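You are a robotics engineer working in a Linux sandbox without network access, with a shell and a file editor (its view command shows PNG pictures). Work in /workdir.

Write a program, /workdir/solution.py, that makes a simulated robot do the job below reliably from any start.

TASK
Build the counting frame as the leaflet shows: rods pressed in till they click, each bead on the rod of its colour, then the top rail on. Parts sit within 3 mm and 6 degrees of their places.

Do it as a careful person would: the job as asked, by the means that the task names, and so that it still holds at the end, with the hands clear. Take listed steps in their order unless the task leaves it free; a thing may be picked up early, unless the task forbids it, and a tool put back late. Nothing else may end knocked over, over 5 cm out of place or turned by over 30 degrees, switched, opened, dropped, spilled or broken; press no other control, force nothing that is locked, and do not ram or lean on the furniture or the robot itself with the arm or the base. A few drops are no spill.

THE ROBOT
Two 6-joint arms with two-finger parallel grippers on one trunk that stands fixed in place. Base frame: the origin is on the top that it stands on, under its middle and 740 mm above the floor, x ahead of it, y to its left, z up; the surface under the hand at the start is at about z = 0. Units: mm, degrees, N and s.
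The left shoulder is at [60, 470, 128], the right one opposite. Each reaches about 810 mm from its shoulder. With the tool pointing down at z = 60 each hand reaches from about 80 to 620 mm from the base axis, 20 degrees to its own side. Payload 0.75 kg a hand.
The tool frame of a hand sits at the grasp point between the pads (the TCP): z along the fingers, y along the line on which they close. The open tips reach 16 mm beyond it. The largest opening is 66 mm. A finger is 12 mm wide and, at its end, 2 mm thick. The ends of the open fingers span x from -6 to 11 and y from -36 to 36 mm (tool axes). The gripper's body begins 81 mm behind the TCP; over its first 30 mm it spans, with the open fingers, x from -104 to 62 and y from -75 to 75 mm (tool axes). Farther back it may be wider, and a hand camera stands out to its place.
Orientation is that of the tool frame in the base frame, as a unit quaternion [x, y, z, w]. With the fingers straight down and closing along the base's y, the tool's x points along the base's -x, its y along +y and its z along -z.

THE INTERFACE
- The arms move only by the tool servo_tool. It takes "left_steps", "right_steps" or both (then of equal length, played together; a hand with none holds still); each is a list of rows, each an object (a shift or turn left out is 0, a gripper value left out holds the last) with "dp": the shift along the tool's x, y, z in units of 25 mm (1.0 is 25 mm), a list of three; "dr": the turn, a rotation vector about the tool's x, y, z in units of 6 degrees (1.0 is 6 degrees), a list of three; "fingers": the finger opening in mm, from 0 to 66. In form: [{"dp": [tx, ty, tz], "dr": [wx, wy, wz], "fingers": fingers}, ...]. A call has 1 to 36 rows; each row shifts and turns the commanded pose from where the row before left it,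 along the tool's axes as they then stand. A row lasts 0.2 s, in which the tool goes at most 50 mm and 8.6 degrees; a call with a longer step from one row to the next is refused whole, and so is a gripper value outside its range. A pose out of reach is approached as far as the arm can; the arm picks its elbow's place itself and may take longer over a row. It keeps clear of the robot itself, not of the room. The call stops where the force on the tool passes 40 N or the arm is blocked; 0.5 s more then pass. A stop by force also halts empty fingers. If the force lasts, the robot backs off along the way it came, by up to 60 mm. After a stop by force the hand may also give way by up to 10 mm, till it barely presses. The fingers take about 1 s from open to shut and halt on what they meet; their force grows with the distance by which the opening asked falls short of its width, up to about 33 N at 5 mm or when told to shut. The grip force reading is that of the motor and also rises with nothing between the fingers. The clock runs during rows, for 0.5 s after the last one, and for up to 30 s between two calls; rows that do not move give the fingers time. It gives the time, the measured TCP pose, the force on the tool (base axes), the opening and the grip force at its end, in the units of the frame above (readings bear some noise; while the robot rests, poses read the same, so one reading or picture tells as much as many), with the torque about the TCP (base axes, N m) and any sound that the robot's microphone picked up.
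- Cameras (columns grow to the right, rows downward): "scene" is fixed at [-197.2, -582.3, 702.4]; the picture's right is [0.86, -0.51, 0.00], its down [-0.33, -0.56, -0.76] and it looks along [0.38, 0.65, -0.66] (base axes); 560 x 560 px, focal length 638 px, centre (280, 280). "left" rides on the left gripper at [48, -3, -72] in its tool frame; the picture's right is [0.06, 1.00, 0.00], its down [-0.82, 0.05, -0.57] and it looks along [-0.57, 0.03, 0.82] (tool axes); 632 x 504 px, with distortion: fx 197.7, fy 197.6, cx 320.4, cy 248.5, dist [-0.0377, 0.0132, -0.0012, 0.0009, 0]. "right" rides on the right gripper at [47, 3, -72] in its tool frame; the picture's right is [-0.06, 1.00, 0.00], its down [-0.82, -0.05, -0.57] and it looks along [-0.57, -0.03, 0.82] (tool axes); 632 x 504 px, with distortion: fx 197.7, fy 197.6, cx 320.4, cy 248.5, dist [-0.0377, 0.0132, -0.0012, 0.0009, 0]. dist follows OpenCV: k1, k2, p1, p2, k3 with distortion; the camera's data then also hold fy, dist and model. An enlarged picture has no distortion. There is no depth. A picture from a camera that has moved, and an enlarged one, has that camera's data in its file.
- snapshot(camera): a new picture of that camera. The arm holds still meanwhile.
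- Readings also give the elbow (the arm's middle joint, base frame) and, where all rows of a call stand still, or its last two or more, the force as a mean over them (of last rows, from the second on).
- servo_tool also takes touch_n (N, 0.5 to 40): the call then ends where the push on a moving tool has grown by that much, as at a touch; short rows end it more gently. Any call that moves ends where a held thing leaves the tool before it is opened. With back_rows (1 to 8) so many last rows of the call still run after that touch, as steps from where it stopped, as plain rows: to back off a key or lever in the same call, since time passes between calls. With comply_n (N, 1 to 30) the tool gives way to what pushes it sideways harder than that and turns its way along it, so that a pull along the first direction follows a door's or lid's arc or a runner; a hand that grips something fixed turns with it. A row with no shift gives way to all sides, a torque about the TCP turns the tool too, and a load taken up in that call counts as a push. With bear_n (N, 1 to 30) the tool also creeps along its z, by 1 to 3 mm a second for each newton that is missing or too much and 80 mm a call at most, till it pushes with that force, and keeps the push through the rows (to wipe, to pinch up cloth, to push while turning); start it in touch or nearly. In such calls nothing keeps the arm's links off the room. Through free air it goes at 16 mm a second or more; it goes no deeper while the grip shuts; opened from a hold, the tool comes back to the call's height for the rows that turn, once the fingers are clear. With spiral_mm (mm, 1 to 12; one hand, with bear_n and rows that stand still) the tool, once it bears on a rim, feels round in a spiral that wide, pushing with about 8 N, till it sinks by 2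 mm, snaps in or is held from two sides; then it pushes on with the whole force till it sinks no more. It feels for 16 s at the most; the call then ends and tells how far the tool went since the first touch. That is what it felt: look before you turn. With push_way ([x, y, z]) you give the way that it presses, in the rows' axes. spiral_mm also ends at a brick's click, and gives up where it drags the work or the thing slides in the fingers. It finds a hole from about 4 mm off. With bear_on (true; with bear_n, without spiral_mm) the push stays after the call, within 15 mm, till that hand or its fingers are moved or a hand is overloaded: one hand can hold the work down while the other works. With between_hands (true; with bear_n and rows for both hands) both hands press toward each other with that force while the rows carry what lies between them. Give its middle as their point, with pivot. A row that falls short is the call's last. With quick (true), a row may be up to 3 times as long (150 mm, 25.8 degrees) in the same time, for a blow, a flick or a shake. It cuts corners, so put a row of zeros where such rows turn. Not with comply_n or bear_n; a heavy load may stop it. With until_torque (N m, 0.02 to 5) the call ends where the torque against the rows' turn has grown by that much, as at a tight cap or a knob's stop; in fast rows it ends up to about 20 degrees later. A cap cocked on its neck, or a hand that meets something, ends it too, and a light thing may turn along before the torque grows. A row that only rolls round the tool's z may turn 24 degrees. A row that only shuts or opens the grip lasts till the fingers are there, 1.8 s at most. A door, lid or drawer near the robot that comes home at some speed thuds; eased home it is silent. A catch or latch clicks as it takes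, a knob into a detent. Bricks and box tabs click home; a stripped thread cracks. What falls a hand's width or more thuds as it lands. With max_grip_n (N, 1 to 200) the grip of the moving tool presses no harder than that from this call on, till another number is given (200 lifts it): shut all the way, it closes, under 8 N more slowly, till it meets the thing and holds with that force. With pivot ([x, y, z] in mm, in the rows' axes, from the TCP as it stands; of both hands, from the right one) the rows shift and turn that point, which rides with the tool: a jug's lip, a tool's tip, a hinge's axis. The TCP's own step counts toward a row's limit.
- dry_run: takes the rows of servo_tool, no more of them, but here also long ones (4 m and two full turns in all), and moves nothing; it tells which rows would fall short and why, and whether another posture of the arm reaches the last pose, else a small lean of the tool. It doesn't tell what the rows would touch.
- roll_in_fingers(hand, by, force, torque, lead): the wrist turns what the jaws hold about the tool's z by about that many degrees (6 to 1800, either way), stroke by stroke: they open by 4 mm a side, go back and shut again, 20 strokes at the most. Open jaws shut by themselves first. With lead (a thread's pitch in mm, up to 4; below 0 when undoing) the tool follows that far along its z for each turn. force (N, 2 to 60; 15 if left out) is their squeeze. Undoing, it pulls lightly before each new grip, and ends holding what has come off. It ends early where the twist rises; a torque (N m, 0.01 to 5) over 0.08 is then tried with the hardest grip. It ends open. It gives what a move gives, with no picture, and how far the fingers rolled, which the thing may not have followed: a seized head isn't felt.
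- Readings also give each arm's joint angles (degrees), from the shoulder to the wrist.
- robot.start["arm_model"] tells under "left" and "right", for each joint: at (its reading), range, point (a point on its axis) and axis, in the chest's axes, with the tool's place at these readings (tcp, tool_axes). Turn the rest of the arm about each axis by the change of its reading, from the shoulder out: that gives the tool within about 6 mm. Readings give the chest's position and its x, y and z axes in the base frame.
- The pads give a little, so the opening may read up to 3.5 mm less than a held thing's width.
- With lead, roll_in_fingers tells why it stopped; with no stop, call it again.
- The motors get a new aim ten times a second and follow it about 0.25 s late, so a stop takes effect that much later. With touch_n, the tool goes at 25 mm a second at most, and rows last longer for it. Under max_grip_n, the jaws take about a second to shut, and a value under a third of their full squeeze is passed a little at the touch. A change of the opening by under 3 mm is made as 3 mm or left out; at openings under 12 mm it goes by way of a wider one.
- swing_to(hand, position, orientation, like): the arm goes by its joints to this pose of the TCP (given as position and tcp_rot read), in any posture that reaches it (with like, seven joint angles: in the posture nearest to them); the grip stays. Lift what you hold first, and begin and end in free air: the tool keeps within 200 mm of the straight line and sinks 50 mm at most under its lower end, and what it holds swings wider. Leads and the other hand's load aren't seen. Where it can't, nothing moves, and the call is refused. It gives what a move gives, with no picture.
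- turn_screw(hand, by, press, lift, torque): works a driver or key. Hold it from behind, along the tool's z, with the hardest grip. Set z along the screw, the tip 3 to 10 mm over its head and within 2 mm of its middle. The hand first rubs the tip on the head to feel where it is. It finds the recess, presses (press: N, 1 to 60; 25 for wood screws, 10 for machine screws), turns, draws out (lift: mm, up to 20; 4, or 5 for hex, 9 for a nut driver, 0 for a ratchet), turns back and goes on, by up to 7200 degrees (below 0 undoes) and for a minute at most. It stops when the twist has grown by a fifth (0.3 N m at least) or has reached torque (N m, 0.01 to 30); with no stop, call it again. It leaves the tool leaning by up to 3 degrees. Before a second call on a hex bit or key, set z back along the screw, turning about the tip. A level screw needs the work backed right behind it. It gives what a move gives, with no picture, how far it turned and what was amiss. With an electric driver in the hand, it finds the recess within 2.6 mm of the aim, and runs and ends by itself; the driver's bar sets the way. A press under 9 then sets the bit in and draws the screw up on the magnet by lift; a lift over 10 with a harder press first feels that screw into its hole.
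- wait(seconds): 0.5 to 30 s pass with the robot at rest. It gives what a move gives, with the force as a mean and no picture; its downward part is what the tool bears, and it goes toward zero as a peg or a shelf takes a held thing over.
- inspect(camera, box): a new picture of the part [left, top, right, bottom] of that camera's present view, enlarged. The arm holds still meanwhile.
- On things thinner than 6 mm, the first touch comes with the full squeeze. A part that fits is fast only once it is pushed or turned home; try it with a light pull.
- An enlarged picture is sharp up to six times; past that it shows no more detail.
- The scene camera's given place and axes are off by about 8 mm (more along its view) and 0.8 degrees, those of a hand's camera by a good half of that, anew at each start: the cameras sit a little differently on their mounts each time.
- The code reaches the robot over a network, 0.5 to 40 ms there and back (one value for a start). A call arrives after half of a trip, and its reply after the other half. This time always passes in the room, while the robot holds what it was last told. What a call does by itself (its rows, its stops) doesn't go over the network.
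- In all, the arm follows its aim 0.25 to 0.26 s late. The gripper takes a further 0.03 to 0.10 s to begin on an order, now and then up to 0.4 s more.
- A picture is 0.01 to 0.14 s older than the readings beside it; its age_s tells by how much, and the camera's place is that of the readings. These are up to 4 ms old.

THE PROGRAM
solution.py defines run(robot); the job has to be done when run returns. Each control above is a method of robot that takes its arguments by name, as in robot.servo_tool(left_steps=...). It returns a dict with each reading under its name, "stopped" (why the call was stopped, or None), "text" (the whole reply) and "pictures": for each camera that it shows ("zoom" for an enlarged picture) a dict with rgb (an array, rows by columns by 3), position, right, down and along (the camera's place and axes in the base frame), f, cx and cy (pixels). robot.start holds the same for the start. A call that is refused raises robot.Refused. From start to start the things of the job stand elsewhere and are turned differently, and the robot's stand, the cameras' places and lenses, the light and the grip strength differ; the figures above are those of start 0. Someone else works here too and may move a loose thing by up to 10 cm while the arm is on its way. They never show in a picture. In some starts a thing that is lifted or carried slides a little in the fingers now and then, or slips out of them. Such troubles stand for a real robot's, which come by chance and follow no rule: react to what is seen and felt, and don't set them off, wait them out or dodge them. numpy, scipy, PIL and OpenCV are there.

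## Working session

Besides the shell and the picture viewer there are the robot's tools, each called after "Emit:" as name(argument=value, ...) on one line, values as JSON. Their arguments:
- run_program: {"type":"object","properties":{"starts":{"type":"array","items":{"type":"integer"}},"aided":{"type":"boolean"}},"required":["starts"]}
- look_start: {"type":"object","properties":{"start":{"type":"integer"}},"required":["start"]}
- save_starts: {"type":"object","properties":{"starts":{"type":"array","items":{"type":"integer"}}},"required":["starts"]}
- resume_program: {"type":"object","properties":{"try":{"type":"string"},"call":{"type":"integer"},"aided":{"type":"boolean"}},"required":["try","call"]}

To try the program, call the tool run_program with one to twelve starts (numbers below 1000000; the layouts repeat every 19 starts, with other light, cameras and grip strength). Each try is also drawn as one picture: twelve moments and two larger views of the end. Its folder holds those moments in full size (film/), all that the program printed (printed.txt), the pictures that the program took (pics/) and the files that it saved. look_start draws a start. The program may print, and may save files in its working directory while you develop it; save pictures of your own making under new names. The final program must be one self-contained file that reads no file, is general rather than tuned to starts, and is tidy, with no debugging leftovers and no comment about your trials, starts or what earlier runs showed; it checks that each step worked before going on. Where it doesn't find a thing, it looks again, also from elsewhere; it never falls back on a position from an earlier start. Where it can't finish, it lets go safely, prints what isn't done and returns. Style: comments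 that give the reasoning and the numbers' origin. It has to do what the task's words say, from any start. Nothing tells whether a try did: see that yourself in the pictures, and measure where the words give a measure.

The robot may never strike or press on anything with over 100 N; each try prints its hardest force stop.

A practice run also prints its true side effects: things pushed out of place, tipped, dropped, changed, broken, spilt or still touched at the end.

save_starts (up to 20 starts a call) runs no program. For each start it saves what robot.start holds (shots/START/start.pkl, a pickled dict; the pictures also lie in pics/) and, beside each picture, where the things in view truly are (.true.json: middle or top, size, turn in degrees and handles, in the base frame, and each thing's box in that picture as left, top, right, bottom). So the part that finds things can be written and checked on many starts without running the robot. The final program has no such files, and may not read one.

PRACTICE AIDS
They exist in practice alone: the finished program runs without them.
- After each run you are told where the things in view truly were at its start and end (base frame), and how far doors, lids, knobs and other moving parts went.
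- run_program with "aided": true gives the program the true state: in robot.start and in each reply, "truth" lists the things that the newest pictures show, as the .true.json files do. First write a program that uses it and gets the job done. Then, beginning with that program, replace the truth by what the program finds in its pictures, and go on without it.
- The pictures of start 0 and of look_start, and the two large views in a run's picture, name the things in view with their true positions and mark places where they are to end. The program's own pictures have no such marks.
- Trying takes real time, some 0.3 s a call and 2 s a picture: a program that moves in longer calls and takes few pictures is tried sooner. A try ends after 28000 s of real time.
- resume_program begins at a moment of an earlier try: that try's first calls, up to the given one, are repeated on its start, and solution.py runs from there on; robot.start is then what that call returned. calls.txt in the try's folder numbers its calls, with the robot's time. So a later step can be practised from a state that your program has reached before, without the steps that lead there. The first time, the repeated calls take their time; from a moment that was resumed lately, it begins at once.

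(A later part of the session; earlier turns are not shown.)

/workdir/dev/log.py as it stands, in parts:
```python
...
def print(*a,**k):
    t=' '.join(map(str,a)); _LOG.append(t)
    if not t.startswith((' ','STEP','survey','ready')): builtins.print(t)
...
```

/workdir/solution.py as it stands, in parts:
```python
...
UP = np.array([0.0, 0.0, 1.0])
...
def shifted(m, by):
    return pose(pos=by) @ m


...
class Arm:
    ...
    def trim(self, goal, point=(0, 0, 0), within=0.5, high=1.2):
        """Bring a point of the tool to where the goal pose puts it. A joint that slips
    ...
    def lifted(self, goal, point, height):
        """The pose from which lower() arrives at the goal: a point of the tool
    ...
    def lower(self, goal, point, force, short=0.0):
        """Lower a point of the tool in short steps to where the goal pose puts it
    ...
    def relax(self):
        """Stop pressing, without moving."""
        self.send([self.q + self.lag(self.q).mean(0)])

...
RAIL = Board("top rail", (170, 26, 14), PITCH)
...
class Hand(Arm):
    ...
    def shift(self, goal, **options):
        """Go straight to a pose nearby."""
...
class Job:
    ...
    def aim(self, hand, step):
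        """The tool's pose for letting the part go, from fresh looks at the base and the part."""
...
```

```bash
cd /workdir && cat src/60_hand.py src/70_calibrate.py src/75_plan.py
```

```text
# ------------------------------------------------------------------ the hands

MARGIN = 15.0     # kept from everything while travelling; the tool trails its path by up to 10 mm
CEILING = 148.0   # above the rods' tops (132): safe even if they have been moved meanwhile


class Hand(Arm):
    """An arm with its camera, that finds its way round the things in the room."""

    def __init__(self, robot, side, room):
        super().__init__(robot, side)
        self.room, self.drawn_mount = room, self.mount
        view = robot.start["pictures"][side]
        self.gains = white_balance(view["rgb"])
        self.whole = Picture(view, self.mount, self.gains)   # the view, in the tool frame
        self.part = None                                     # what it holds
        self.shunned = []                                    # postures that didn't work, each with a penalty
        self.parking = pose(downward(0), (290, self.sign * 440, 330))
        self.open_middle = pose(downward(0), (250, self.sign * 180, 310))

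    def look(self, points=None, margin=10.0, past_load=True):
        """A picture; enlarged to these points, if any are given."""
        box = None
        if points is not None:
            own = apply(inv(self.tool), points)
            pixels, rim = self.whole.pixel(own), margin * self.whole.scale(own)
            low, high = pixels.min(0) - rim, pixels.max(0) + rim
            half = self.whole.size / 2 * np.clip(np.max((high - low) / self.whole.size), 1 / 6, 1)
            middle = np.clip((low + high) / 2, half, self.whole.size - half)
            if half[0] < self.whole.size[0] / 3:
                box = np.r_[middle - half, middle + half].round().astype(int).tolist()
        if box:
            data = self.robot.inspect(camera=self.side, box=box)["pictures"]["zoom"]
        else:
            data = self.robot.snapshot(camera=self.side)["pictures"][self.side]
        picture = Picture(data, self.tool @ self.mount, self.gains)
        if self.part and past_load:
            shape = self.part.shape
            middle = UP * shape.size[2] / 2
            picture.blot_out(apply(self.tool @ self.part.held, (shape.cloud - middle) * (1 + 5 / shape.size) + middle))
        return picture

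    def sees(self, tools, points):
        """Whether all points lie between the picture's upper edge (17 degrees
        behind the tool's z) and the fingertips (25 degrees before it)."""
        ray = np.einsum("nji,nkj->nki", tools[:, :3, :3], points - tools[:, None, :3, 3]) - self.mount[:3, 3]
        ahead, aside = np.degrees(np.arctan2(-ray[..., 0], ray[..., 2])), np.abs(ray[..., 1]) / ray[..., 2]
        return np.all((ahead > -13) & (ahead < 22) & (aside < 0.8), 1)

    def viewpoints(self, points):
        """Roomy postures, drawn at random, from which the camera looks down on all these points."""
        low, high = np.array([-90, -45, -5, -70, 30, -130]), np.array([90, 50, 125, 70, 120, 130])
        low, high = np.maximum(low, self.chain.limits[:, 0] + 8), np.minimum(high, self.chain.limits[:, 1] - 8)
        q = np.random.default_rng(0).uniform(low, high, (60000, 6))
        tools = self.tool_at(q)
        ray = points.mean(0) - (tools @ self.mount)[:, :3, 3]
        q = q[self.sees(tools, points) & self.chain.in_range(q, 4) & (angle_between(ray, -UP) < 42)
              & (np.linalg.norm(ray, axis=1) < 550) & (angle_between(tools[:, :3, 2], -UP) < 45)
              & (tools[:, 2, 3] > 180) & (self.sign * tools[:, 1, 3] > -130)]
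        return q[self.gap(q) > 2 * MARGIN] if len(q) else q

    def body(self, q, opening=None):
        """Where the gripper's points are, for a stack of joint angles. Without
        an opening: as it is now, with what it holds."""
        points = hand_points(opening or self.width)
        if self.part and not opening:
            points = np.vstack([points, apply(self.part.held, self.part.shape.cloud)])
        tools = self.tool_at(q)
        return points @ tools[:, :3, :3].transpose(0, 2, 1) + tools[:, None, :3, 3]

    def gap(self, q, opening=None, skip=None):
        """Room left round the gripper and the forearm (45 mm in radius); only the
        fingers may come near the table. The robot keeps the gripper, but not its
        load, off its own shoulder, which catches things up to 100 mm from its
        axis once they are 33 mm up."""
        q = np.reshape(q, (-1, 6))
        body, forearm = self.body(q, opening), apply(self.stand, self.chain.forearm(q + self.zero))
        gap = np.min([self.room.gap(body, skip), self.room.gap(forearm) - 45, body[:, :len(HOUSING), 2].min(1)], 0)
        if self.part and not opening:
            load = body[:, -len(self.part.shape.cloud):]
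            aside = np.linalg.norm(load[..., :2] - self.chain.shoulder[:2], axis=2)
            gap = np.minimum(gap, np.maximum(aside - 100, 33 - load[..., 2]).min(1))
        return gap

    def shun(self, tool, penalty=20.0):
        """Have later plans prefer other postures to this one."""
        self.shunned.append((self.joints_for(tool), penalty))

    @contextmanager
    def trying(self, tool):
        """Shun this posture if what is done from it goes wrong."""
        try:
            yield
        except Trouble:
            self.shun(tool)
            raise

    def dislike(self, q):
        return sum(np.where(np.abs(q - bad).max(1) < 5, penalty, 0) for bad, penalty in self.shunned)

    def can_work(self, tool, rise):
        """Whether there is a roomy way to above a pose, and the robot allows the way down to it."""
        above = shifted(tool, UP * rise)
        route = self.route(self.joints_for(above), MARGIN + 3)
        allowed = route and self.allows(np.vstack([*route, self.joints_for(between(above, tool, 15))]))
        if not allowed:
            self.shun(tool, np.inf)
        return allowed

    def height(self, q):
        """Of the lowest point of the hand and its load."""
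        return self.body(np.reshape(q, (-1, 6)))[..., 2].min()

    def sweep(self, a, b):
        """Joint angles from a to b, in steps that fit a row."""
        way = self.chain.forward(np.linspace(a, b, 9))
        length = np.linalg.norm(np.diff(way[:, :3, 3], axis=0), axis=1).max() * 8
        swing = np.linalg.norm(turn_of(way[1:, :3, :3] @ way[:-1, :3, :3].transpose(0, 2, 1)), axis=1).max() * 8
        return np.linspace(a, b, int(max(length / 36, swing / 7.5)) + 2)[1:]

    def is_free(self, q, sweep, margin):
        """Whether a sweep from q keeps this margin, also midway between its steps."""
        path = np.vstack([q, sweep])
        path = np.vstack([path, (path[1:] + path[:-1]) / 2])
        return self.gap(path).min() > margin and self.height(path) > margin

    def climb(self, q, rise, back, least, aside=None):
        """Joint angles from q straight up, drawn back toward the shoulder, where the
        arm reaches higher; before that, perhaps aside (x, y and a turn about the
        vertical). None if that leaves less than the least room."""
        tool = corner = self.tool_at(q)
        tools = np.zeros((0, 4, 4))
        if aside is not None:
            corner = pose(turn(UP * aside[2]) @ tool[:3, :3], tool[:3, 3] + (aside[0], aside[1], 0))
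            tools = np.vstack([between(tool, corner, 12, 5), [corner] * 2])   # it waits for the tool to catch up
        inward = unit((self.chain.shoulder - corner[:3, 3]) * [1, 1, 0])
        path = self.joints_for(np.vstack([tools, between(corner, shifted(corner, UP * rise + inward * back), 30)]))
        return np.vstack([q, path]) if self.chain.in_range(path).all() and self.gap(path).min() > least else None

    def ways_up(self, q):
        """Straight ways from q up to ever more room, each with what speaks against it."""
        least, lacking = min(MARGIN, self.gap(q)[0] - 1), max(0.0, CEILING + 4 - self.height(q))
        ways = [(q[None], 5 * lacking)]
        for rise in {lacking / 2, lacking, lacking + 40, lacking + 90, lacking + 160} - {0}:
            for back in (0, 50, 100, 170):
                if (way := self.climb(q, rise, back, least)) is not None:
                    ways.append((way, rise + back + 5 * max(0.0, lacking - rise)))
                    break
        return ways

    def ways_out(self, q, middle, margin):
        """Ways from a tight place, as under the shoulder or beside the mast, to a
        posture in the open; those first that lead away from the arm's own foot."""
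        room, lacking = self.gap(q)[0] - 1, max(0.0, CEILING + 4 - self.height(q))
        outward = unit((self.tool_at(q)[:3, 3] - self.chain.shoulder) * [1, 1, 0])
        asides = [None] + [(*(turn(UP * heading) @ outward * size)[:2], spin) for spin in (0, -45, 45)
                           for heading in (0, 45, -45, 90, -90, 135, -135, 180) for size in (45, 90)]
        for least, aside in product((margin, margin - 10), asides):
            for rise, back in ((lacking, 0), (lacking + 40, 60), (lacking + 40, 150), (lacking / 2, 0)):
                way = self.climb(q, rise, back, min(least, room), aside)
                if way is not None and self.is_free(way[-1], across := self.sweep(way[-1], middle), margin):
                    yield way, across
                    break

    def route(self, goal, margin=MARGIN):
        """Joint angles that lead up and across, and then down to the goal's,
        without touching anything. None if there is no such way."""
        options = sorted(product(self.ways_up(self.q), self.ways_up(goal)), key=lambda pair: pair[0][1] + pair[1][1])
        for (up, _), (down, _) in options:
            across = self.sweep(up[-1], down[-1])
            route = np.vstack([up[1:], across]), down[::-1][1:]
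            if self.is_free(up[-1], across, margin) and self.allows(np.vstack(route)):
                return route
        middle = np.r_[self.joints_for(self.open_middle)[:5], (self.q[5] + goal[5]) / 2]
        outs = (np.vstack([way[1:], across]) for way, across in islice(self.ways_out(self.q, middle, margin), 20))
        if (out := next(filter(self.allows, outs), None)) is not None:
            for way, _ in islice(self.ways_out(goal, middle, margin), 4):
                route = np.vstack([out, self.sweep(middle, way[-1])]), way[::-1][1:]
                if self.allows(np.vstack(route)):
                    return route
        return None

    def can_go(self, goal):
        q = self.joints_for(goal)
        return self.chain.in_range(q) and self.gap(q)[0] > MARGIN and self.route(q) is not None

    def go(self, path, **options):
        """Follow a path through free air and come to rest at its end."""
        went = self.follow(path, rest=2, **options)
        self.check_grip()
        if not went:
            raise Trouble(f"the {self.side} hand was stopped on its way")

    def shift(self, goal, **options):
        """Go straight to a pose nearby."""
        path = self.joints_for(between(self.tool, goal, 12))
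        if not self.chain.in_range(path[-1]):
            raise Trouble(f"the {self.side} hand doesn't reach that far")
        if not self.in_step:
            self.get_in_step()
        self.go(path, **options)

    def travel(self, goal, check=None):
        """Go to a pose. check is shown a picture before the hand comes down among the things."""
        if not self.in_step:
            self.get_in_step()
        route = self.route(self.joints_for(goal))
        if route is None:
            raise Trouble(f"the {self.side} hand finds no free way")
        across, down = route
        if check and self.height(self.joints_for(goal)) < CEILING and len(down):
            self.go(across)
            check(self.look())
            self.go(down)
        else:
            self.go(np.vstack([across, down]))
        self.in_step = False

    def park(self):
        if np.linalg.norm(self.tool[:3, 3] - self.parking[:3, 3]) > 50:
            self.travel(self.parking)

    def holds(self, shape):
        """The pads give, so the opening reads up to 3.5 mm less than the part's width."""
        return -3.5 < self.width - shape.thickness < 1.5

    def check_grip(self):
        if self.part and not self.holds(self.part.shape):
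            part, self.part = self.part, None
            self.room.parts.remove(part)
            raise Trouble(f"the {part} slipped out of the fingers")


# ---------------------------------------------------------------- calibration

def sight_base(picture, near=(250, 50), span=350):
    """Pose of the base as a camera of uncertain pose sees it, or None."""
    score, guess = BASE.seek([picture], near, span)
    if score > 0.4:
        fits = [Fit(picture, BASE.outline, way, (30, 30, 20, 5, 5, 8), 8) for way in BASE.ways(guess)]
        fit = max(fits, key=lambda fit: fit.support + 0.2 * dots_seen(picture, fit.pose))
        if fit.support > 0.8:
            return Fit(picture, BASE.outline, fit.pose, (30, 30, 30, 8, 8, 8), 2).pose
    return None


def calibration_views(hand, base, count):
    """Postures that show the whole base and differ as much as can be."""
    q, chosen = hand.viewpoints(apply(base, BASE.corners * [1.15, 1.3, 1])), [hand.q]
    for _ in range(min(count, len(q))):
        apart = np.linalg.norm((q[:, None] - chosen) * [1, 1, 1, 1, 1, 0.5], axis=2).min(1)
        chosen.append(q[apart.argmax()])
    return sorted(chosen[1:], key=lambda view: view[5])   # the wrist's roll is the slow joint


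def adjust(hand, sights, base, doubt):
    """Find the joints' zeros, the camera's seat, the arm's stand and the base's
    place from sights of the base, each a pair of joint readings and the base's
    pose in the camera. doubt says how well base is known (mm and degrees).
    Gives the base's pose and each sight's miss in mm."""
    q, seen = (np.array(column) for column in zip(*sights))
    foot = pose(pos=hand.chain.shoulder * [1, 1, 0])
    # How far each unknown usually is from its drawn value, in the order of parts().
    spread = np.r_[[1] * 3, [3] * 3, [4] * 3, [0.4] * 3, 6, 6, 1, 0.6, 0.6, doubt]

    def parts(x):
        stand = foot @ nudge(np.r_[x[12:17], 0]) @ inv(foot)
        return x[:6], hand.drawn_mount @ nudge(x[6:12]), stand, base @ flat(*x[17:])

    def misses(x):
        zero, mount, stand, place = parts(x)
        error = inv(place) @ stand @ hand.chain.forward(q + zero) @ mount @ seen
        middle = BASE.holes[1]
        return np.hstack([(error @ np.append(middle, 1))[:, :3] - middle, 3 * turn_of(error[:, :3, :3])])

    def cost(x):
        return np.r_[misses(x).ravel() / 0.35, x / spread]   # sights scatter by 0.35 mm and 0.12 degrees

    x = least_squares(cost, np.zeros(20), x_scale=spread).x
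    hand.zero, hand.mount, hand.stand, place = parts(x)
    hand.whole.camera = hand.mount
    return place, np.abs(misses(x)).max(1)


def calibrate(hand, base, known):
    """The fingertips lie up to 6 degrees from where they are read, mostly because
    each joint's zero is off. Sights of the base from several sides bring that
    down to about half a mm. Gives the base's pose; if that is known, it is kept,
    so that both arms agree on where things are."""
    sights, found, miss = [], base, None
    doubt = (0.3, 0.3, 0.1) if known else (100, 100, 30)
    for q in calibration_views(hand, base, 8):
        if not hand.can_go(hand.tool_at(q)):
            continue
        hand.travel(hand.tool_at(q))
        picture = hand.look(apply(found, BASE.corners), margin=45 if len(sights) < 2 else 20)
        place = sight_base(picture, found[:2, 3], 170)
        if place is not None:
            sights.append((hand.q, inv(picture.camera) @ place))
            found, miss = adjust(hand, sights, base, doubt)
    while len(sights) > 5 and miss.max() > 1.2:   # leave out a sight that disagrees with the others
        del sights[miss.argmax()]
        found, miss = adjust(hand, sights, base, doubt)
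    if len(sights) < 5 or miss.max() > 2.5:
        raise Trouble(f"the {hand.side} hand's sights of the base don't agree")
    return found


# ------------------------------------------------------------------- planning

ROD_TOP = BASE.size[2] - ROD.sunk + ROD.size[2]


class Step:
    """One part to be put on the base. Heights are those of its underside: where
    it meets its counterpart, where it is let go and where it is to end."""

    def __init__(self, shape, hole, meets, ends, free=None, colour=None):
        self.shape, self.hole, self.colour, self.kind = shape, hole, colour, (shape, colour)
        self.meets, self.ends, self.free = meets, ends, free or ends
        self.rise = max(shape.clear, meets + 20 - self.free)   # from there up to where the hand takes aim
        self.clicked = False

    def seat(self, base, height):
        return base @ pose(pos=(BASE.holes[self.hole][0], 0, height))

    def __str__(self):
        what = f"{self.colour} bead" if self.colour else self.shape.name
        return what + ("" if self.shape is RAIL else f" at the {ROD_COLOURS[self.hole]} dot")


def leaflet_steps():
    """The steps in the leaflet's order. A bead is let go 60 mm up at the lowest,
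    which keeps the camera above the rods; it slides the last 32 mm."""
    top, steps = BASE.size[2], []
    steps += [Step(ROD, hole, top, top - ROD.sunk) for hole in range(3)]
    for colour, count in BEADS.items():
        for ends in top + BEAD.size[2] * np.arange(count):
            steps.append(Step(BEAD, ROD_COLOURS.index(colour), ROD_TOP, ends, max(60, ends + 3), colour))
    return steps + [Step(RAIL, 1, ROD_TOP, top - ROD.sunk + ROD.shoulder)]


def ease(hand, tools, part, rise, least, spare=4):
    """How well the hand can work on a part at each of these poses, coming from
    rise above it: room to spare (15 mm at most) less the strain on the joints.
    It is -inf out of reach, nearly level or with less than the least room."""
    q = np.array([hand.joints_for(shifted(tools, UP * rise * share)) for share in (0, 0.5, 1)])
    good = hand.chain.in_range(q, spare).all(0) & (angle_between(tools[:, :3, 2], -UP) < 65)
    score = np.full(len(tools), -np.inf)
    if good.any():
        q = q[:, good]
        gap = np.min([hand.gap(level, part.shape.opening, part) for level in q], 0)
        # The wrist is stiffest unrolled, and a nearly straight elbow has no reach to spare.
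        strain = np.abs(q[0][:, [3, 5]]) @ [0.06, 0.03] + 0.4 * np.maximum(0, 36 - q[2, :, 2])
        # The robot is likely to refuse the gripper's middle within about 190 mm of the arm's own foot.
        from_foot = (tools[good] @ [0, 0, -60, 1])[:, :3] - hand.chain.shoulder * [1, 1, 0]
        strain += np.maximum(0, 200 - np.linalg.norm(from_foot, axis=1)) + hand.dislike(q[0])
        score[good] = np.where(gap > least, np.minimum(gap, 15) - strain, -np.inf)
    return score


def best_pick(hand, part, grasp):
    """Ease of the best way to take a part, the part's pose turned to suit that
    way, and the pose it will have in the tool."""
    shape = part.shape
    ways = shape.ways(part.place)
    tools = ways @ grasp
    # Leaning, a fingertip's corner comes lower; it has to stay 2.5 mm off what the part lies on.
    tips = np.array([(x, y * (shape.opening / 2 + 2), 16, 1) for x in (-6, 6) for y in (-1, 1)])
    floor = max(0.0, apply(part.place, shape.corners)[:, 2].min())
    rise = np.maximum(0, floor + 2.5 - (tools @ tips.T)[:, 2].min(1))
    tools = shifted(tools, np.outer(rise, UP))
    score = np.where(rise < 7, ease(hand, tools, part, shape.clear, 2), -np.inf)
    best = score.argmax()
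    return score[best], ways[best], inv(tools[best]) @ ways[best]


def best_drop(hand, part, held, goal, rise):
    """Ease of the best way to bring a part to its goal, and the goal turned to suit that way.
    Until it is in the hand, some room and reach are kept spare for a grip that turns out otherwise."""
    ways = part.shape.ways(goal)
    least, spare = (2, 0.5) if hand.part else (2 if goal[2, 3] < 6 else 6, 4)
    score = ease(hand, ways @ inv(held), part, rise, least, spare)
    return score.max(), ways[score.argmax()]


def best_carry(hands, parts, goal, rise, for_fitting=True):
    """The easiest way to bring one of these parts to a goal: hand, part, its
    turned pose, its pose in the tool and the turned goal. None if there is no way."""
    best, plan = -np.inf, None
    for cost, grasp in parts[0].shape.grasps(for_fitting):
        if best > 30 - cost:
            break
        for hand in hands:
            for part in parts:
                picking, way, held = best_pick(hand, part, grasp)
                if picking + 15 - cost > best:
                    dropping, end = best_drop(hand, part, held, goal, rise)
                    if picking + dropping - cost > best:
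                        best, plan = picking + dropping - cost, (hand, part, way, held, end)
    return plan


def view_past_rail(hand, above, base):
    """From straight above the base, the held rail hides it. Gives a pose beside
    that one from which one end of the base and much of its top are to be seen."""
    offsets = np.array([(x, y, 0) for x in (0, -30, 30, -60, 60) for y in (-85, 85, -60, 60)])
    views = shifted(above, offsets @ base[:3, :3].T)
    q, top = hand.joints_for(views), apply(base, BASE.corners[:4])
    score = (40 * (hand.sees(views, top[[0, 3]]) | hand.sees(views, top[[1, 2]]))
             + 30 * np.mean([hand.sees(views, dot[None]) for dot in apply(base, BASE.dots)], 0)
             + np.abs(offsets) @ [-0.1, 0.3, 0] - hand.dislike(q))
    return views[np.where(hand.chain.in_range(q, 2) & (hand.gap(q) > MARGIN), score, -np.inf).argmax()]


def free_spots(room, hands, shape):
    """Poses on the bare mat with room for a part and the fingers round it,
    those first that are handiest: some 330 mm from these arms' shoulders."""
    grid = [flat(x, y, 0) @ rest for x in range(80, 481, 25) for y in range(-300, 301, 25) for rest in shape.rests]
    gaps = room.gap(np.array([apply(place, shape.cloud) for place in grid]))

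    def drawback(entry):
        place, gap = entry
        return max(abs(np.linalg.norm((place[:3, 3] - hand.chain.shoulder)[:2]) - 330) for hand in hands) - min(gap, 70)

    return [place for place, gap in sorted(zip(grid, gaps), key=drawback) if gap > 25]
```

```bash
cd /workdir && cat src/45_find.py src/50_room.py; cat dev/log.py; cat dev/t50.py dev/t51.py
```

```text
# -------------------------------------------------------------- finding things

def levelled(fit, point, z=0.0):
    """The fitted pose without its tilt, kept the same at this point of the thing."""
    place = flat(0, 0, yaw_of(fit.pose), z)
    return shifted(place, (apply(fit.pose, point) - apply(place, point)) * [1, 1, 0])


def dots_seen(picture, base):
    """How many of the base's dots show their own colour."""
    return sum(picture.share(colour, ring(dot, 3, 8)[0])
               for colour, dot in zip(ROD_COLOURS, apply(base, BASE.dots)))


def find_board(pictures, board, middle=(250, 30), span=480):
    """Pose of a board, or None. The base is turned the way that its dots say."""
    score, guess = board.seek(pictures, middle, span)
    if score < 0.4:
        return None
    if board is BASE:
        guess = max(board.ways(guess), key=lambda way: sum(dots_seen(picture, way) for picture in pictures))
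    # With something at one of its ends, the guess is off lengthwise.
    fits = [fit for picture in pictures for along in (0, -10, 10, -20, 20)
            if (fit := board.fit(picture, guess @ flat(along, 0, 0)))]
    best = max(fits, key=lambda fit: fit.support - fit.doubt[:2].max(), default=None)
    return levelled(best, board.holes[1]) if best and best.support > 0.5 else None


def find_beads(pictures, colour, boards):
    """Poses of the beads of one colour that lie on the mat, in the tray or on
    one of these boards. Their size and round outline tell them from the dots
    and labels on the base."""
    fits = []
    for picture in pictures:
        for patch in picture.patches(colour):
            level = 3.0   # the tray's floor is at 4
            for board in boards:
                top = board.shape.size[2]
                if board.shape.is_under(board.place, picture.on_level(patch, top + 7.5).mean(0)):
                    level = top
            middle, sides, _ = cv2.minAreaRect(picture.on_level(patch, level + 7.5)[:, :2].astype(np.float32))
            if 20 < min(sides) and max(sides) < 46:
                fit = BEAD.fit(picture, flat(*middle, 0, level))
                if fit and BEAD.shows(picture, fit.pose, colour) > 0.5:
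                    fits.append(fit)
    places = []
    for fit in sorted(fits, key=lambda fit: fit.doubt[:2].max() - fit.support):
        if all(np.linalg.norm(fit.pose[:2, 3] - other[:2, 3]) > 25 for other in places):
            places.append(levelled(fit, UP * 7.5, fit.pose[2, 3]))
    return places


def rod_stands(pictures, hole):
    """A rod's foot is at least half as bright as the wood round it; an empty hole, a tenth (in blue)."""
    middle, around = ring(hole, 1.5)[0], ring(hole, 10)[0]
    for picture in pictures:
        inside, outside = (np.median(sample(picture.rgb[..., 2], picture.pixel(points)[None]))
                           for points in (middle, around))
        if picture.share("wood", around) > 0.6 and inside < 0.3 * outside:
            return False
    return True


def find_strays(pictures, shape, colour, room):
    """Middles and axes, the likeliest first, of parts that may lie askew, as after a
    fall. The ends of a patch give two lines of sight; of all ways to lay the
    part between them, the one counts that the other pictures bear out best."""
    length, heights = shape.size.max(), np.arange(4, 130, 4.0)[:, None]
    colour, signs, ends, strays = colour or shape.tint, [], [], []
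    for picture in pictures:
        for part in room.parts:
            if (part.colour or part.shape.tint) == colour:
                picture.blot_out(apply(part.place, part.shape.corners))
        signs.append(-picture.mask("mat").astype(np.float32))
        for patch in picture.patches(colour):
            along, across = np.linalg.svd(patch - patch.mean(0), full_matrices=False)[2] @ patch.T
            if np.ptp(across) < 3 * shape.thickness * picture.scale(picture.on_level(patch, 30)):
                cv2.fillPoly(signs[-1], [patch.astype(np.int32)], 1)
                ends += permutations(picture.on_level(patch[end], heights) for end in (along.argmin(), along.argmax()))
    for first, last in ends:
        ways = (last - first[:, None]).reshape(-1, 3)
        stations = np.linspace(0.1, 0.9, 7)[:, None] * length
        lines = np.repeat(first, len(last), 0)[:, None] + stations * unit(ways)[:, None]
        votes = sum(sample(sign, picture.pixel(lines)).mean(1) for picture, sign in zip(pictures, signs))
        # A patch of another length may be half hidden or two parts, so that weighs less than one picture.
        votes -= np.minimum(0.8, 3 * np.abs(np.linalg.norm(ways, axis=1) / length - 1))
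        # It rests on something on the mat, and only its far end can be inside anything, as in a hole.
        lowest, far = lines[..., 2].min(1), (lines[:, 3, 0] < -100) | (np.abs(lines[:, 3, 1]) > 550)
        votes[(room.gap(lines[:, :-1]) < 0) | (lowest < 2) | (lowest > 50) | far] = 0
        best = votes.argmax()
        strays.append((votes[best], lines[best].mean(0), unit(ways[best])))
    return [(middle, axis) for votes, middle, axis in sorted(strays, key=lambda stray: -stray[0]) if votes > 1]


def find_tray(pictures):
    score, place = best_rectangle(*ground_map(pictures, "grey", (11,), (250, -30), 450), 190, 190, range(0, 90, 3))
    return place if score > 0.4 else None


def find_leaflet(pictures):
    """Pose of the middle of the leaflet's front edge, y pointing to its back. It
    faces the robot; the edge is where 420 mm of paper meet the mat."""
    score, place = best_rectangle(*ground_map(pictures, "paper", (0,), (450, 0), 430), 420, 24,
                                  range(-130, -49, 2), open_side=True)
    return place @ flat(0, -12, 0) if score > 0.3 else None


# ------------------------------------------------------------ what is in the way

# Points on the gripper's body in its tool frame: its front, the camera and its back.
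HOUSING = [*product(np.linspace(-104, 62, 13), np.linspace(-75, 75, 12), [-81]),
           *product((42, 52, 62), (-12, 0, 12), [-68]), *product((-110, 0, 62), (-50, 50), (-130, -190))]


def hand_points(opening):
    """The body's points and the fingers', which grow from 12 x 2 mm at their
    tips to 60 x 42 mm at the body."""
    points = list(HOUSING)
    for z in np.arange(16, -81, -9.5):
        half, thick = min(30, 6 + 0.34 * (16 - z)), 2 + 0.41 * (16 - z)
        points += [(x, side * (opening / 2 + out), z) for side in (-1, 1) for out in (0, thick / 2, thick)
                   for x in np.linspace(-half, half, 2 + int(half / 6))]
    return np.array(points, float)


class Room:
    """Everything that the arms must keep off: fixed boxes, and the parts where they are now."""

    def __init__(self):
        """It begins with the robot's own mast and the arms' feet."""
        self.boxes, self.parts = {}, []
        self.put("mast foot", np.eye(4), (104, 104, 130), is_round=True)
        self.put("mast", flat(-130, 0, 0), (300, 70, 900))
        for y in (-470, 470):
            self.put(f"arm's plate {y}", flat(62, y, 0), (206, 206, 7), is_round=True)
            self.put(f"arm's turret {y}", flat(62, y, 0), (128, 128, 160), is_round=True)
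            self.put(f"arm's case {y}", flat(-70, y, 0), (140, 104, 65))

    def put(self, name, place, size, is_round=False):
        """place is the middle of the box's underside."""
        self.boxes[name] = (place, np.array(size, float), is_round)

    def put_tray(self, place):
        """Its rim: 190 mm square and 12 mm high."""
        for turns in range(4):
            self.put(f"tray rim {turns}", place @ flat(0, 0, 90 * turns) @ flat(0, 92, 0), (190, 7, 12))

    def put_leaflet(self, edge):
        """It stands like a tent, 265 mm high and 193 mm deep, with the wall right behind it."""
        self.put("leaflet", edge @ pose(turn([-20, 0, 0])) @ flat(0, 40, 0), (440, 80, 285))
        self.put("leaflet's back", edge @ flat(0, 140, 0), (440, 100, 268))
        self.put("wall", flat(edge[0, 3] + 1200, 0, 0), (2000, 2000, 1000))

    def gap(self, points, skip=None):
        """For each set of points, its least distance from all things (100 at most)."""
        gap = np.full(len(points), 100.0)
        middles = points.mean(1)
        radius = np.linalg.norm(points - middles[:, None], axis=2).max()
        lying = [(part.place, part.shape.size, part.shape.is_round)
                 for part in self.parts if part.held is None and part is not skip]
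        for place, size, is_round in [*self.boxes.values(), *lying]:
            to_box = inv(place @ pose(pos=UP * size[2] / 2))
            near = (np.abs(apply(to_box, middles)) - size / 2).max(1) < radius + gap
            own = np.abs(apply(to_box, points[near]))
            if is_round:
                own[..., :2] = np.linalg.norm(own[..., :2], axis=-1, keepdims=True)
            gap[near] = np.minimum(gap[near], (own - size / 2).max(2).min(1))
        return gap

    def gap_at(self, point):
        return self.gap(point[None, None])[0]

# ---- dev logging
import pickle,sys,traceback
np.set_printoptions(precision=2,suppress=True,linewidth=200)
PICS=[]; CTX=[]
import builtins
_LOG=[]
def print(*a,**k):
    t=' '.join(map(str,a)); _LOG.append(t)
    if not t.startswith((' ','STEP','survey','ready')): builtins.print(t)
def _wrap(cls,name,after=None,before=None):
    f=getattr(cls,name)
    def g(self,*a,**k):
        CTX.append(name)
        if before: before(self,*a,**k)
        try: r=f(self,*a,**k)
        finally: CTX.pop()
        if after: after(self,r,*a,**k)
        return r
    setattr(cls,name,g)
def _rd(self,r,reply): self.reply=reply; self.force=np.array(reply[self.side+'_contact_force'])
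_wrap(Arm,'read',_rd)
def _look(self,p,*a,**k):
    PICS.append(dict(tag='/'.join(c for c in CTX if c not in('do','mount','fetch','thread','travel')),rgb=(p.rgb*255).clip(0,255).astype(np.uint8),focal=p.focal,centre=p.centre,lens=p.lens,camera=p.camera,clear=np.packbits(p.clear) if self.part else None,tool=self.tool,side=self.side,q=self.q))
_wrap(Hand,'look',_look)
def _loc(self,f,hand,part):
    if part.shape is BASE: return
    if f is None: print(f'   [{len(PICS)-1}] locate {part}: NONE'); return
    d=inv(part.place)@f.pose; PICS[-1].update(fit=f.pose,guess=part.place,shape=part.shape.name,colour=part.colour)
    print(f'   [{len(PICS)-1}] locate {part}: sup {f.support:.2f} d',d[:3,3],turn_of(d[:3,:3]))
def _loc0(self,hand,part): self._last=(part.place,part.shape.name)
_wrap(Job,'sight',_loc)
def _lb0(self,hand,step): self._b0=self.base.place; self._n0=len(PICS)
def _lb(self,r,hand,step):
    d=inv(self._b0)@self.base.place; PICS[-1].update(fit=self.base.place,shape='base'); print(f'   [{len(PICS)-1}] locate base: n {len(PICS)-self._n0} d',d[:3,3],yaw_of(d).round(2))
_wrap(Job,'locate_base',_lb,_lb0)
def _mg0(self,hand): hand._held0=hand.part.held
def _mg(self,f,hand):
    if f is None: print(f'   [{len(PICS)-1}] grip: NONE'); PICS[-1].update(fit=hand.tool@hand._held0,guess=hand.tool@hand._held0,shape=hand.part.shape.name,held=True); return
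    g=hand.tool@hand._held0; d=inv(g)@f.pose; h=UP*hand.part.shape.grip_height; PICS[-1].update(fit=f.pose,guess=g,shape=hand.part.shape.name,colour=hand.part.colour,held=True)
    print(f'   [{len(PICS)-1}] grip: sup {f.support:.2f} d',apply(d,h)-h,turn_of(d[:3,:3]),'tip',d[:3,3],'w',hand.width,'g',hand.reply[hand.side+'_finger_force'])
_wrap(Job,'measure_grip',_mg,_mg0)
def _trim(self,r,goal,point=(0,0,0),**k): print('   trim',r,apply(self.tool,point)-apply(goal,point),turn_of(self.tool[:3,:3]@goal[:3,:3].T))
_wrap(Arm,'trim',_trim)
def _low0(self,*a,**k): self._tr=[]
def _low(self,r,goal,pt,force,short=0):
    print(f'   lower {r:.1f} click {self.clicked} F',self.force,'lat/z/Fz/est:',' '.join(f'{np.linalg.norm((apply(t,pt)-apply(goal,pt))[:2]):.1f}/{(apply(t,pt)-apply(goal,pt))[2]:.0f}/{F[2]:.0f}/{e:.0f}' for t,F,e in self._tr),'tilt',turn_of(self.tool[:3,:3]@goal[:3,:3].T))
MOVES=[]
def _fol0(self,path,**k): self._q0=self.q
def _fol(self,r,path,**k): MOVES.append(dict(side=self.side,ctx=list(CTX),q0=self._q0,path=path[-3:],q=self.q,cmd=self.command,ok=r,held=bool(self.part)))
_wrap(Arm,'follow',_fol,_fol0)
_wrap(Arm,'lower',_low,_low0)
def _send(self,r,*a,**k):
    if CTX and 'lower' in CTX: self._tr.append((self.tool,self.force,(self.command[1]-self.q[1]-self.lag(self.q)[1,1])*4600/np.linalg.norm((self.tool[:3,3]-self.chain.shoulder)[:2])))
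    t=[l for l in self.reply['text'].split('\n') if 'heard' in l or 'reach' in l]
    if not r or t: print('   !! send',CTX,r,self.reply['stopped'],t,'t',self.reply['t'],self.tool[:3,3])
_wrap(Arm,'send',_send)
_wrap(Arm,'allows',lambda s,r,p: None if r else print('   !! refused',CTX,p[-1].round(0)))
_wrap(Job,'do',before=lambda s,st:print('STEP',st,'t',max(h.reply['t'] for h in s.hands)))
_wrap(Job,'take',before=lambda s,h,p,way,held:print(f'  pick {p} {h.side} lean {angle_between(held[:3,2],-UP):.0f} at',way[:3,3],h.joints_for(way@inv(held)).round(0)))
_wrap(Job,'survey',lambda s,r:print('survey:',[(str(p),p.place[:3,3].round(0).tolist()) for p in s.room.parts if p not in s.built.values()]))
_wrap(Job,'get_ready',lambda s,r:print('ready',[(h.zero.round(1).tolist()) for h in s.hands],s.base.place[:2,3],yaw_of(s.base.place)))
for n in('shift','travel'): _wrap(Hand,n)
for n in('aim','confirm','press_home','set_down','hover','relay','lay_aside','let_go','thread','mount','fetch'): _wrap(Job,n)
_run=run
def run(robot):
    try: _run(robot)
    except Exception: print(traceback.format_exc())
    finally:
        open('log.txt','w').write('\n'.join(_LOG)+'\n')
        for e in PICS: e['jpg']=cv2.imencode('.jpg',e.pop('rgb')[...,::-1],[cv2.IMWRITE_JPEG_QUALITY,97])[1]
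        pickle.dump(PICS,open('pics.pkl','wb')); pickle.dump(MOVES,open('moves.pkl','wb'))
from lib import *
import json
from PIL import Image
S=pickle.load(open('shots/1900/start.pkl','rb')); room=Room(); h=Hand(Fake(S),'left',room)
E=load('041_start1900'); L=[e for e in E[20:] if e['side']=='left']
h.mount=inv(L[0]['tool'])@L[0]['camera']
def res(x): return np.concatenate([(inv(e['tool'])@nudge(x[6:])@h.chain.forward(e['q']+x[:6])-np.eye(4))[:3].ravel()*np.tile([100,100,100,1],3) for e in L])
x=least_squares(res,np.zeros(12)); h.zero,h.stand=x.x[:6],nudge(x.x[6:])
base0=[e['fit'] for e in E if e.get('shape')=='base'][-1]
def pic(n):
    d=json.load(open(f'runs/040_start1900/pics/{n}.json')); d['rgb']=np.array(Image.open(f'runs/040_start1900/pics/{n}.png').convert('RGB'))
    h.q=h.chain.inverse(camof(d)@inv(h.drawn_mount)); return Picture(d,h.tool@h.mount,h.gains)
if __name__=='__main__':
  print(x.cost,h.zero,base0[:3,3],yaw_of(base0)); ims=[]
  base=shifted(base0,(-1,3,0))
  for a,b in(('815_zoom','816_left'),('828_zoom','829_left'),('844_zoom','845_left'),('858_zoom','859_left'),('943_zoom','944_left'),('957_zoom','958_left'),('985_zoom','986_left'),('1068_left','1069_left')):
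    p=pic(b); tool=h.tool
    g=inv(RAIL.grasp(0)); best=None
    fits=[Fit(p,RAIL.held_outline,tool@inv(RAIL.grasp(l)),(4,1,4,1.5,5,1.5),3,UP*7,(x,0,z)) for l in(-10,0,10) for x in(0,-5,5) for z in(0,-5,5)]
    r=max(fits,key=lambda f:f.support-.03*f.stray); held=inv(tool)@r.pose
    q=pic(a); q.blot_out(apply(r.pose,(RAIL.cloud-UP*7)*(1+5/RAIL.size)+UP*7))
    f=Fit(q,BASE.outline,base,LEVEL,6); base=levelled(f,BASE.holes[1])
    rods=[Fit(q,lambda eye:ROD.outline(eye,hidden=(-1,90)),base@pose(pos=(k*62,0,8)),(4,4,.5,.3,.3,.01),3,UP*115) for k in(-1,0,1)]
    print(a,'base',base[:2,3],round(yaw_of(base),2),'sup %.2f'%f.support,'z',f.pose[2,3].round(1),'doubt',f.doubt[[0,1,5]],'| rail sup %.2f'%r.support,held[:3,3],turn_of(held[:3,:3]@RAIL.grasp(0)[:3,:3]))
    print('      pins',[(round(o.support,2),(apply(inv(base)@o.pose,UP*120)-(k*62,0,128)).round(1).tolist()) for k,o in zip((-1,0,1),rods) if o.support>.3],'q',h.q.round())
    if a in('815_zoom','943_zoom','1068_left'): ims+=[draw(bgr(q),q,f,BASE.outline),draw(bgr(p),p,r,RAIL.held_outline)]
  mont(ims[::2]+ims[1::2],'/workdir/v/a.png',3,.75)
# rail insertions: pins relative to the located base, and how the lowering went
from lib import *
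import re,os
for d in sorted(glob.glob('runs/03[3789]_*')+glob.glob('runs/04[1-9]_*')):
    if not os.path.exists(d+'/log.txt'): continue
    log=open(d+'/log.txt').read().split('\n'); 
    i0=[i for i,l in enumerate(log) if l.startswith('STEP top rail')]
    if not i0: continue
    raw=pickle.load(open(d+'/pics.pkl','rb')); n=None
    for i in range(i0[0],len(log)-3):
        m=re.match(r'   \[(\d+)\] locate base',log[i])
        if m and 'grip' in log[i+1] and 'lower' in log[i+3]:
            e=raw[int(m[1])]; e['rgb']=np.ascontiguousarray(cv2.imdecode(e['jpg'],1)[...,::-1]); q=topic(e); base=e['fit']
            rods=[Fit(q,lambda eye:ROD.outline(eye,hidden=(-1,90)),base@pose(pos=(k*62,0,8)),(4,4,.2,.3,.3,.01),3,UP*115) for k in(-1,0,1)]
            cam=apply(inv(base),e['camera'][:3,3])
            offs=[(apply(inv(base)@o.pose,UP*120)-(k*62,0,128))[:2].round(1).tolist() if o.support>.7 else None for k,o in zip((-1,0,1),rods)]
            lo=log[i+3]; mx=max(int(t.split('/')[3]) for t in lo.split('est: ')[1].split(' tilt')[0].split())
            nxt=[l for l in log[i+4:i+9] if 'locate base' in l][:1]
            print(d[5:].ljust(13),e['side'][0],cam[:2].round(),offs,'|',lo.split()[1],'maxF',mx,'| after',nxt[0].split(' d ')[1] if nxt else '')
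```

```bash
cd /workdir && cat dev/rail_exp.py; cat dev/inject.py; cat dev/mkinj.sh; cat mk.sh; cat dev/show.sh; cat runs/040_start1900/printed.txt | head -20; ls runs | tail -30
```

```text
# ---- dev experiment: where does the rail turn in the fingers?
def _run(robot):
    job=Job(robot); job.get_ready(); job.survey()
    step=job.todo[-1]
    plan=job.choose(job.loose(RAIL),step.seat(job.base.place,step.free),step.rise)
    hand,part=plan[:2]; job.take(*plan); job.measure_grip(hand)
    def rep():
        job.measure_grip(hand); T=hand.tool@part.held; c=apply(T,RAIL.corners)
        print(' at',hand.tool[:3,3].round(),hand.q.round(),'r',np.linalg.norm(c[:,:2]-hand.chain.shoulder[:2],axis=1).min().round(),'z',c[:,2].min().round(),c[:,2].max().round(),'gap',hand.gap(hand.q).round())
        robot.inspect(camera='scene',box=[0,60,280,340])
    for k in range(3):
        hand.shift(shifted(hand.tool,UP*10)); rep()
    _,way=best_drop(hand,part,part.held,step.seat(job.base.place,step.free),step.rise)
    view=view_past_rail(hand,shifted(way@inv(part.held),UP*step.rise),job.base.place)
    path=np.vstack(hand.route(hand.joints_for(view)))
    for q in path[:9]:
        hand.go([q]); rep()

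# ---- dev: drop some parts on the way (practice only)
_rng=None; _done=set()
_aim=Job.aim
def aim(self,hand,step):
    global _rng
    if _rng is None: _rng=np.random.default_rng(int(abs(hand.robot.start['left_position'][0]*10)))
    k=12-len(self.todo)+1
    if k in DROPS and k not in _done:
        _done.add(k); part=hand.part
        _,way=best_drop(hand,part,part.held,step.seat(self.base.place,step.free),step.rise)
        R=hand.route(hand.joints_for(shifted(way@inv(part.held),UP*step.rise)))
        if R is not None:
            path=np.vstack(R); n=max(1,int(len(path)*_rng.uniform(0.3,0.85))); hand.go(path[:n])
            print('DROP',part,(hand.tool@part.held)[:3,3].round())
            if len(path)>n: hand.follow(path[n:n+4],fingers=part.shape.thickness+5)
        hand.grip(part.shape.thickness+6,rest=3); hand.check_grip()
    return _aim(self,hand,step)
Job.aim=aim
def _fa(self,f,pic,middle,axis):
    PICS[-1].update(shape=self.name,fit=f.pose if f else pose(pos=middle))
    print(f'   [{len(PICS)-1}] askew {self.name}',middle.round(),axis,f and (round(f.support,2),apply(f.pose,UP*self.size[2]/2).round(1),f.pose[:3,2]))
_wrap(Shape,'fit_askew',_fa); _wrap(Job,'look_at_seat',lambda s,r,st:print('   seat',st,st in s.built))
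_JOB=[]
_wrap(Job,'__init__',lambda s,r,*a:_JOB.append(s))
_lower=Arm.lower
def lower(self,goal,point,force,short=0.0):
    k=13-len(_JOB[0].todo)
    def drop(k):
        if k in DROPS and k not in _done and 'thread' in CTX and 'aim' not in CTX:
            _done.add(k); print('DROP',k,self.part,(self.tool@self.part.held)[:3,3].round())
            self.grip(self.part.shape.thickness+8,rest=3); self.check_grip()
    drop(k+100); r=_lower(self,goal,point,force,short); drop(k+200); return r
Arm.lower=lower
#!/bin/bash
# mkinj.sh "{drops}" last_step
cd /workdir; (cat src/*.py dev/log.py; echo "DROPS=$1"; cat dev/inject.py; echo "
_work=Job.work
def work(self):
    do=self.do
    def do2(step):
        if 13-len(self.todo)>$2: self.todo=[]; raise KeyboardInterrupt
        do(step)
    self.do=do2
    try: _work(self)
    except KeyboardInterrupt: pass
Job.work=work") > solution.py; python -m py_compile solution.py
#!/bin/bash
cd /workdir; cat src/*.py dev/log.py > solution.py; python -m py_compile solution.py && python -m pyflakes solution.py 2>/dev/null | head
#!/bin/bash
for r in "$@"; do echo == $r; grep -v "locate base: n 1\|trim True\|heard: \(snap\|thud\)\|^ready\|^Not done" /workdir/runs/$r/log.txt | sed "s/\.0\([],]\)/\1/g; s/np.float64//; s/array//g; s/lat\/z.*//; s/('base.*'top rail', \[[^]]*\])//" | ( [ -z "$BEADS" ] && sed "s/('\(red\|blue\|yellow\) bead', \[[^]]*\]),\? \?//g" || cat ) | cut -c1-${W:-170}; done
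Looking again: the yellow bead isn't where it was.
Looking again: the top rail isn't where it was.
Looking again: the top rail catches each time.
Looking again: the top rail catches each time.
The counting frame is built.
038_start120
038_start121
038_start123
038_start124
038_start125
038_start126
038_start128
038_start130
039_start0
039_start1
039_start13
039_start14
039_start15
039_start17
039_start18
039_start3
039_start5
039_start7
039_start8
039_start9
040_start1900
040_start1901
040_start1903
040_start1905
040_start1907
040_start1909
040_start1913
040_start1915
040_start1918
041_start1900
```

```bash
cd /workdir && cat > dev/bias_exp.py <<'EOF'
# ---- dev experiment: how far off may the rail be aimed?
_thread=Job.thread
def thread(self,hand,step):
    if step.shape is RAIL:
        for bx,by in ((0,0),(0,-1),(0,1),(0,-1.5),(0,1.5),(0,-2.2),(0,2.2),(-1.5,0),(1.5,0),(-2.2,0),(2.2,0)):
            goal=self.aim(hand,step)
            goal=shifted(goal,self.base.place[:3,:3]@(bx,by,0))
            level=max(step.free,step.meets-22)
            inside,point=shifted(goal,UP*(level-step.free)),hand.part.held[:3,3]
            ready=hand.lifted(inside,point,step.meets+3-level)
            hand.shift(shifted(ready,UP*2)); hand.trim(ready,point)
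            r=hand.lower(inside,point,12,short=5)
            print('BIAS',hand.side,bx,by,'lack %.1f'%r,'press %.0f'%hand.pressing)
            hand.relax()
            hand.shift(shifted(hand.tool,UP*15))
            hand.shift(shifted(goal,UP*step.rise))
    return _thread(self,hand,step)
Job.thread=thread
_ls=leaflet_steps
def leaflet_steps():
    s=_ls(); return s[:3]+s[-1:]
EOF
cat src/*.py dev/log.py dev/bias_exp.py > solution.py; python -m py_compile solution.py
```

```text
(no output)
```

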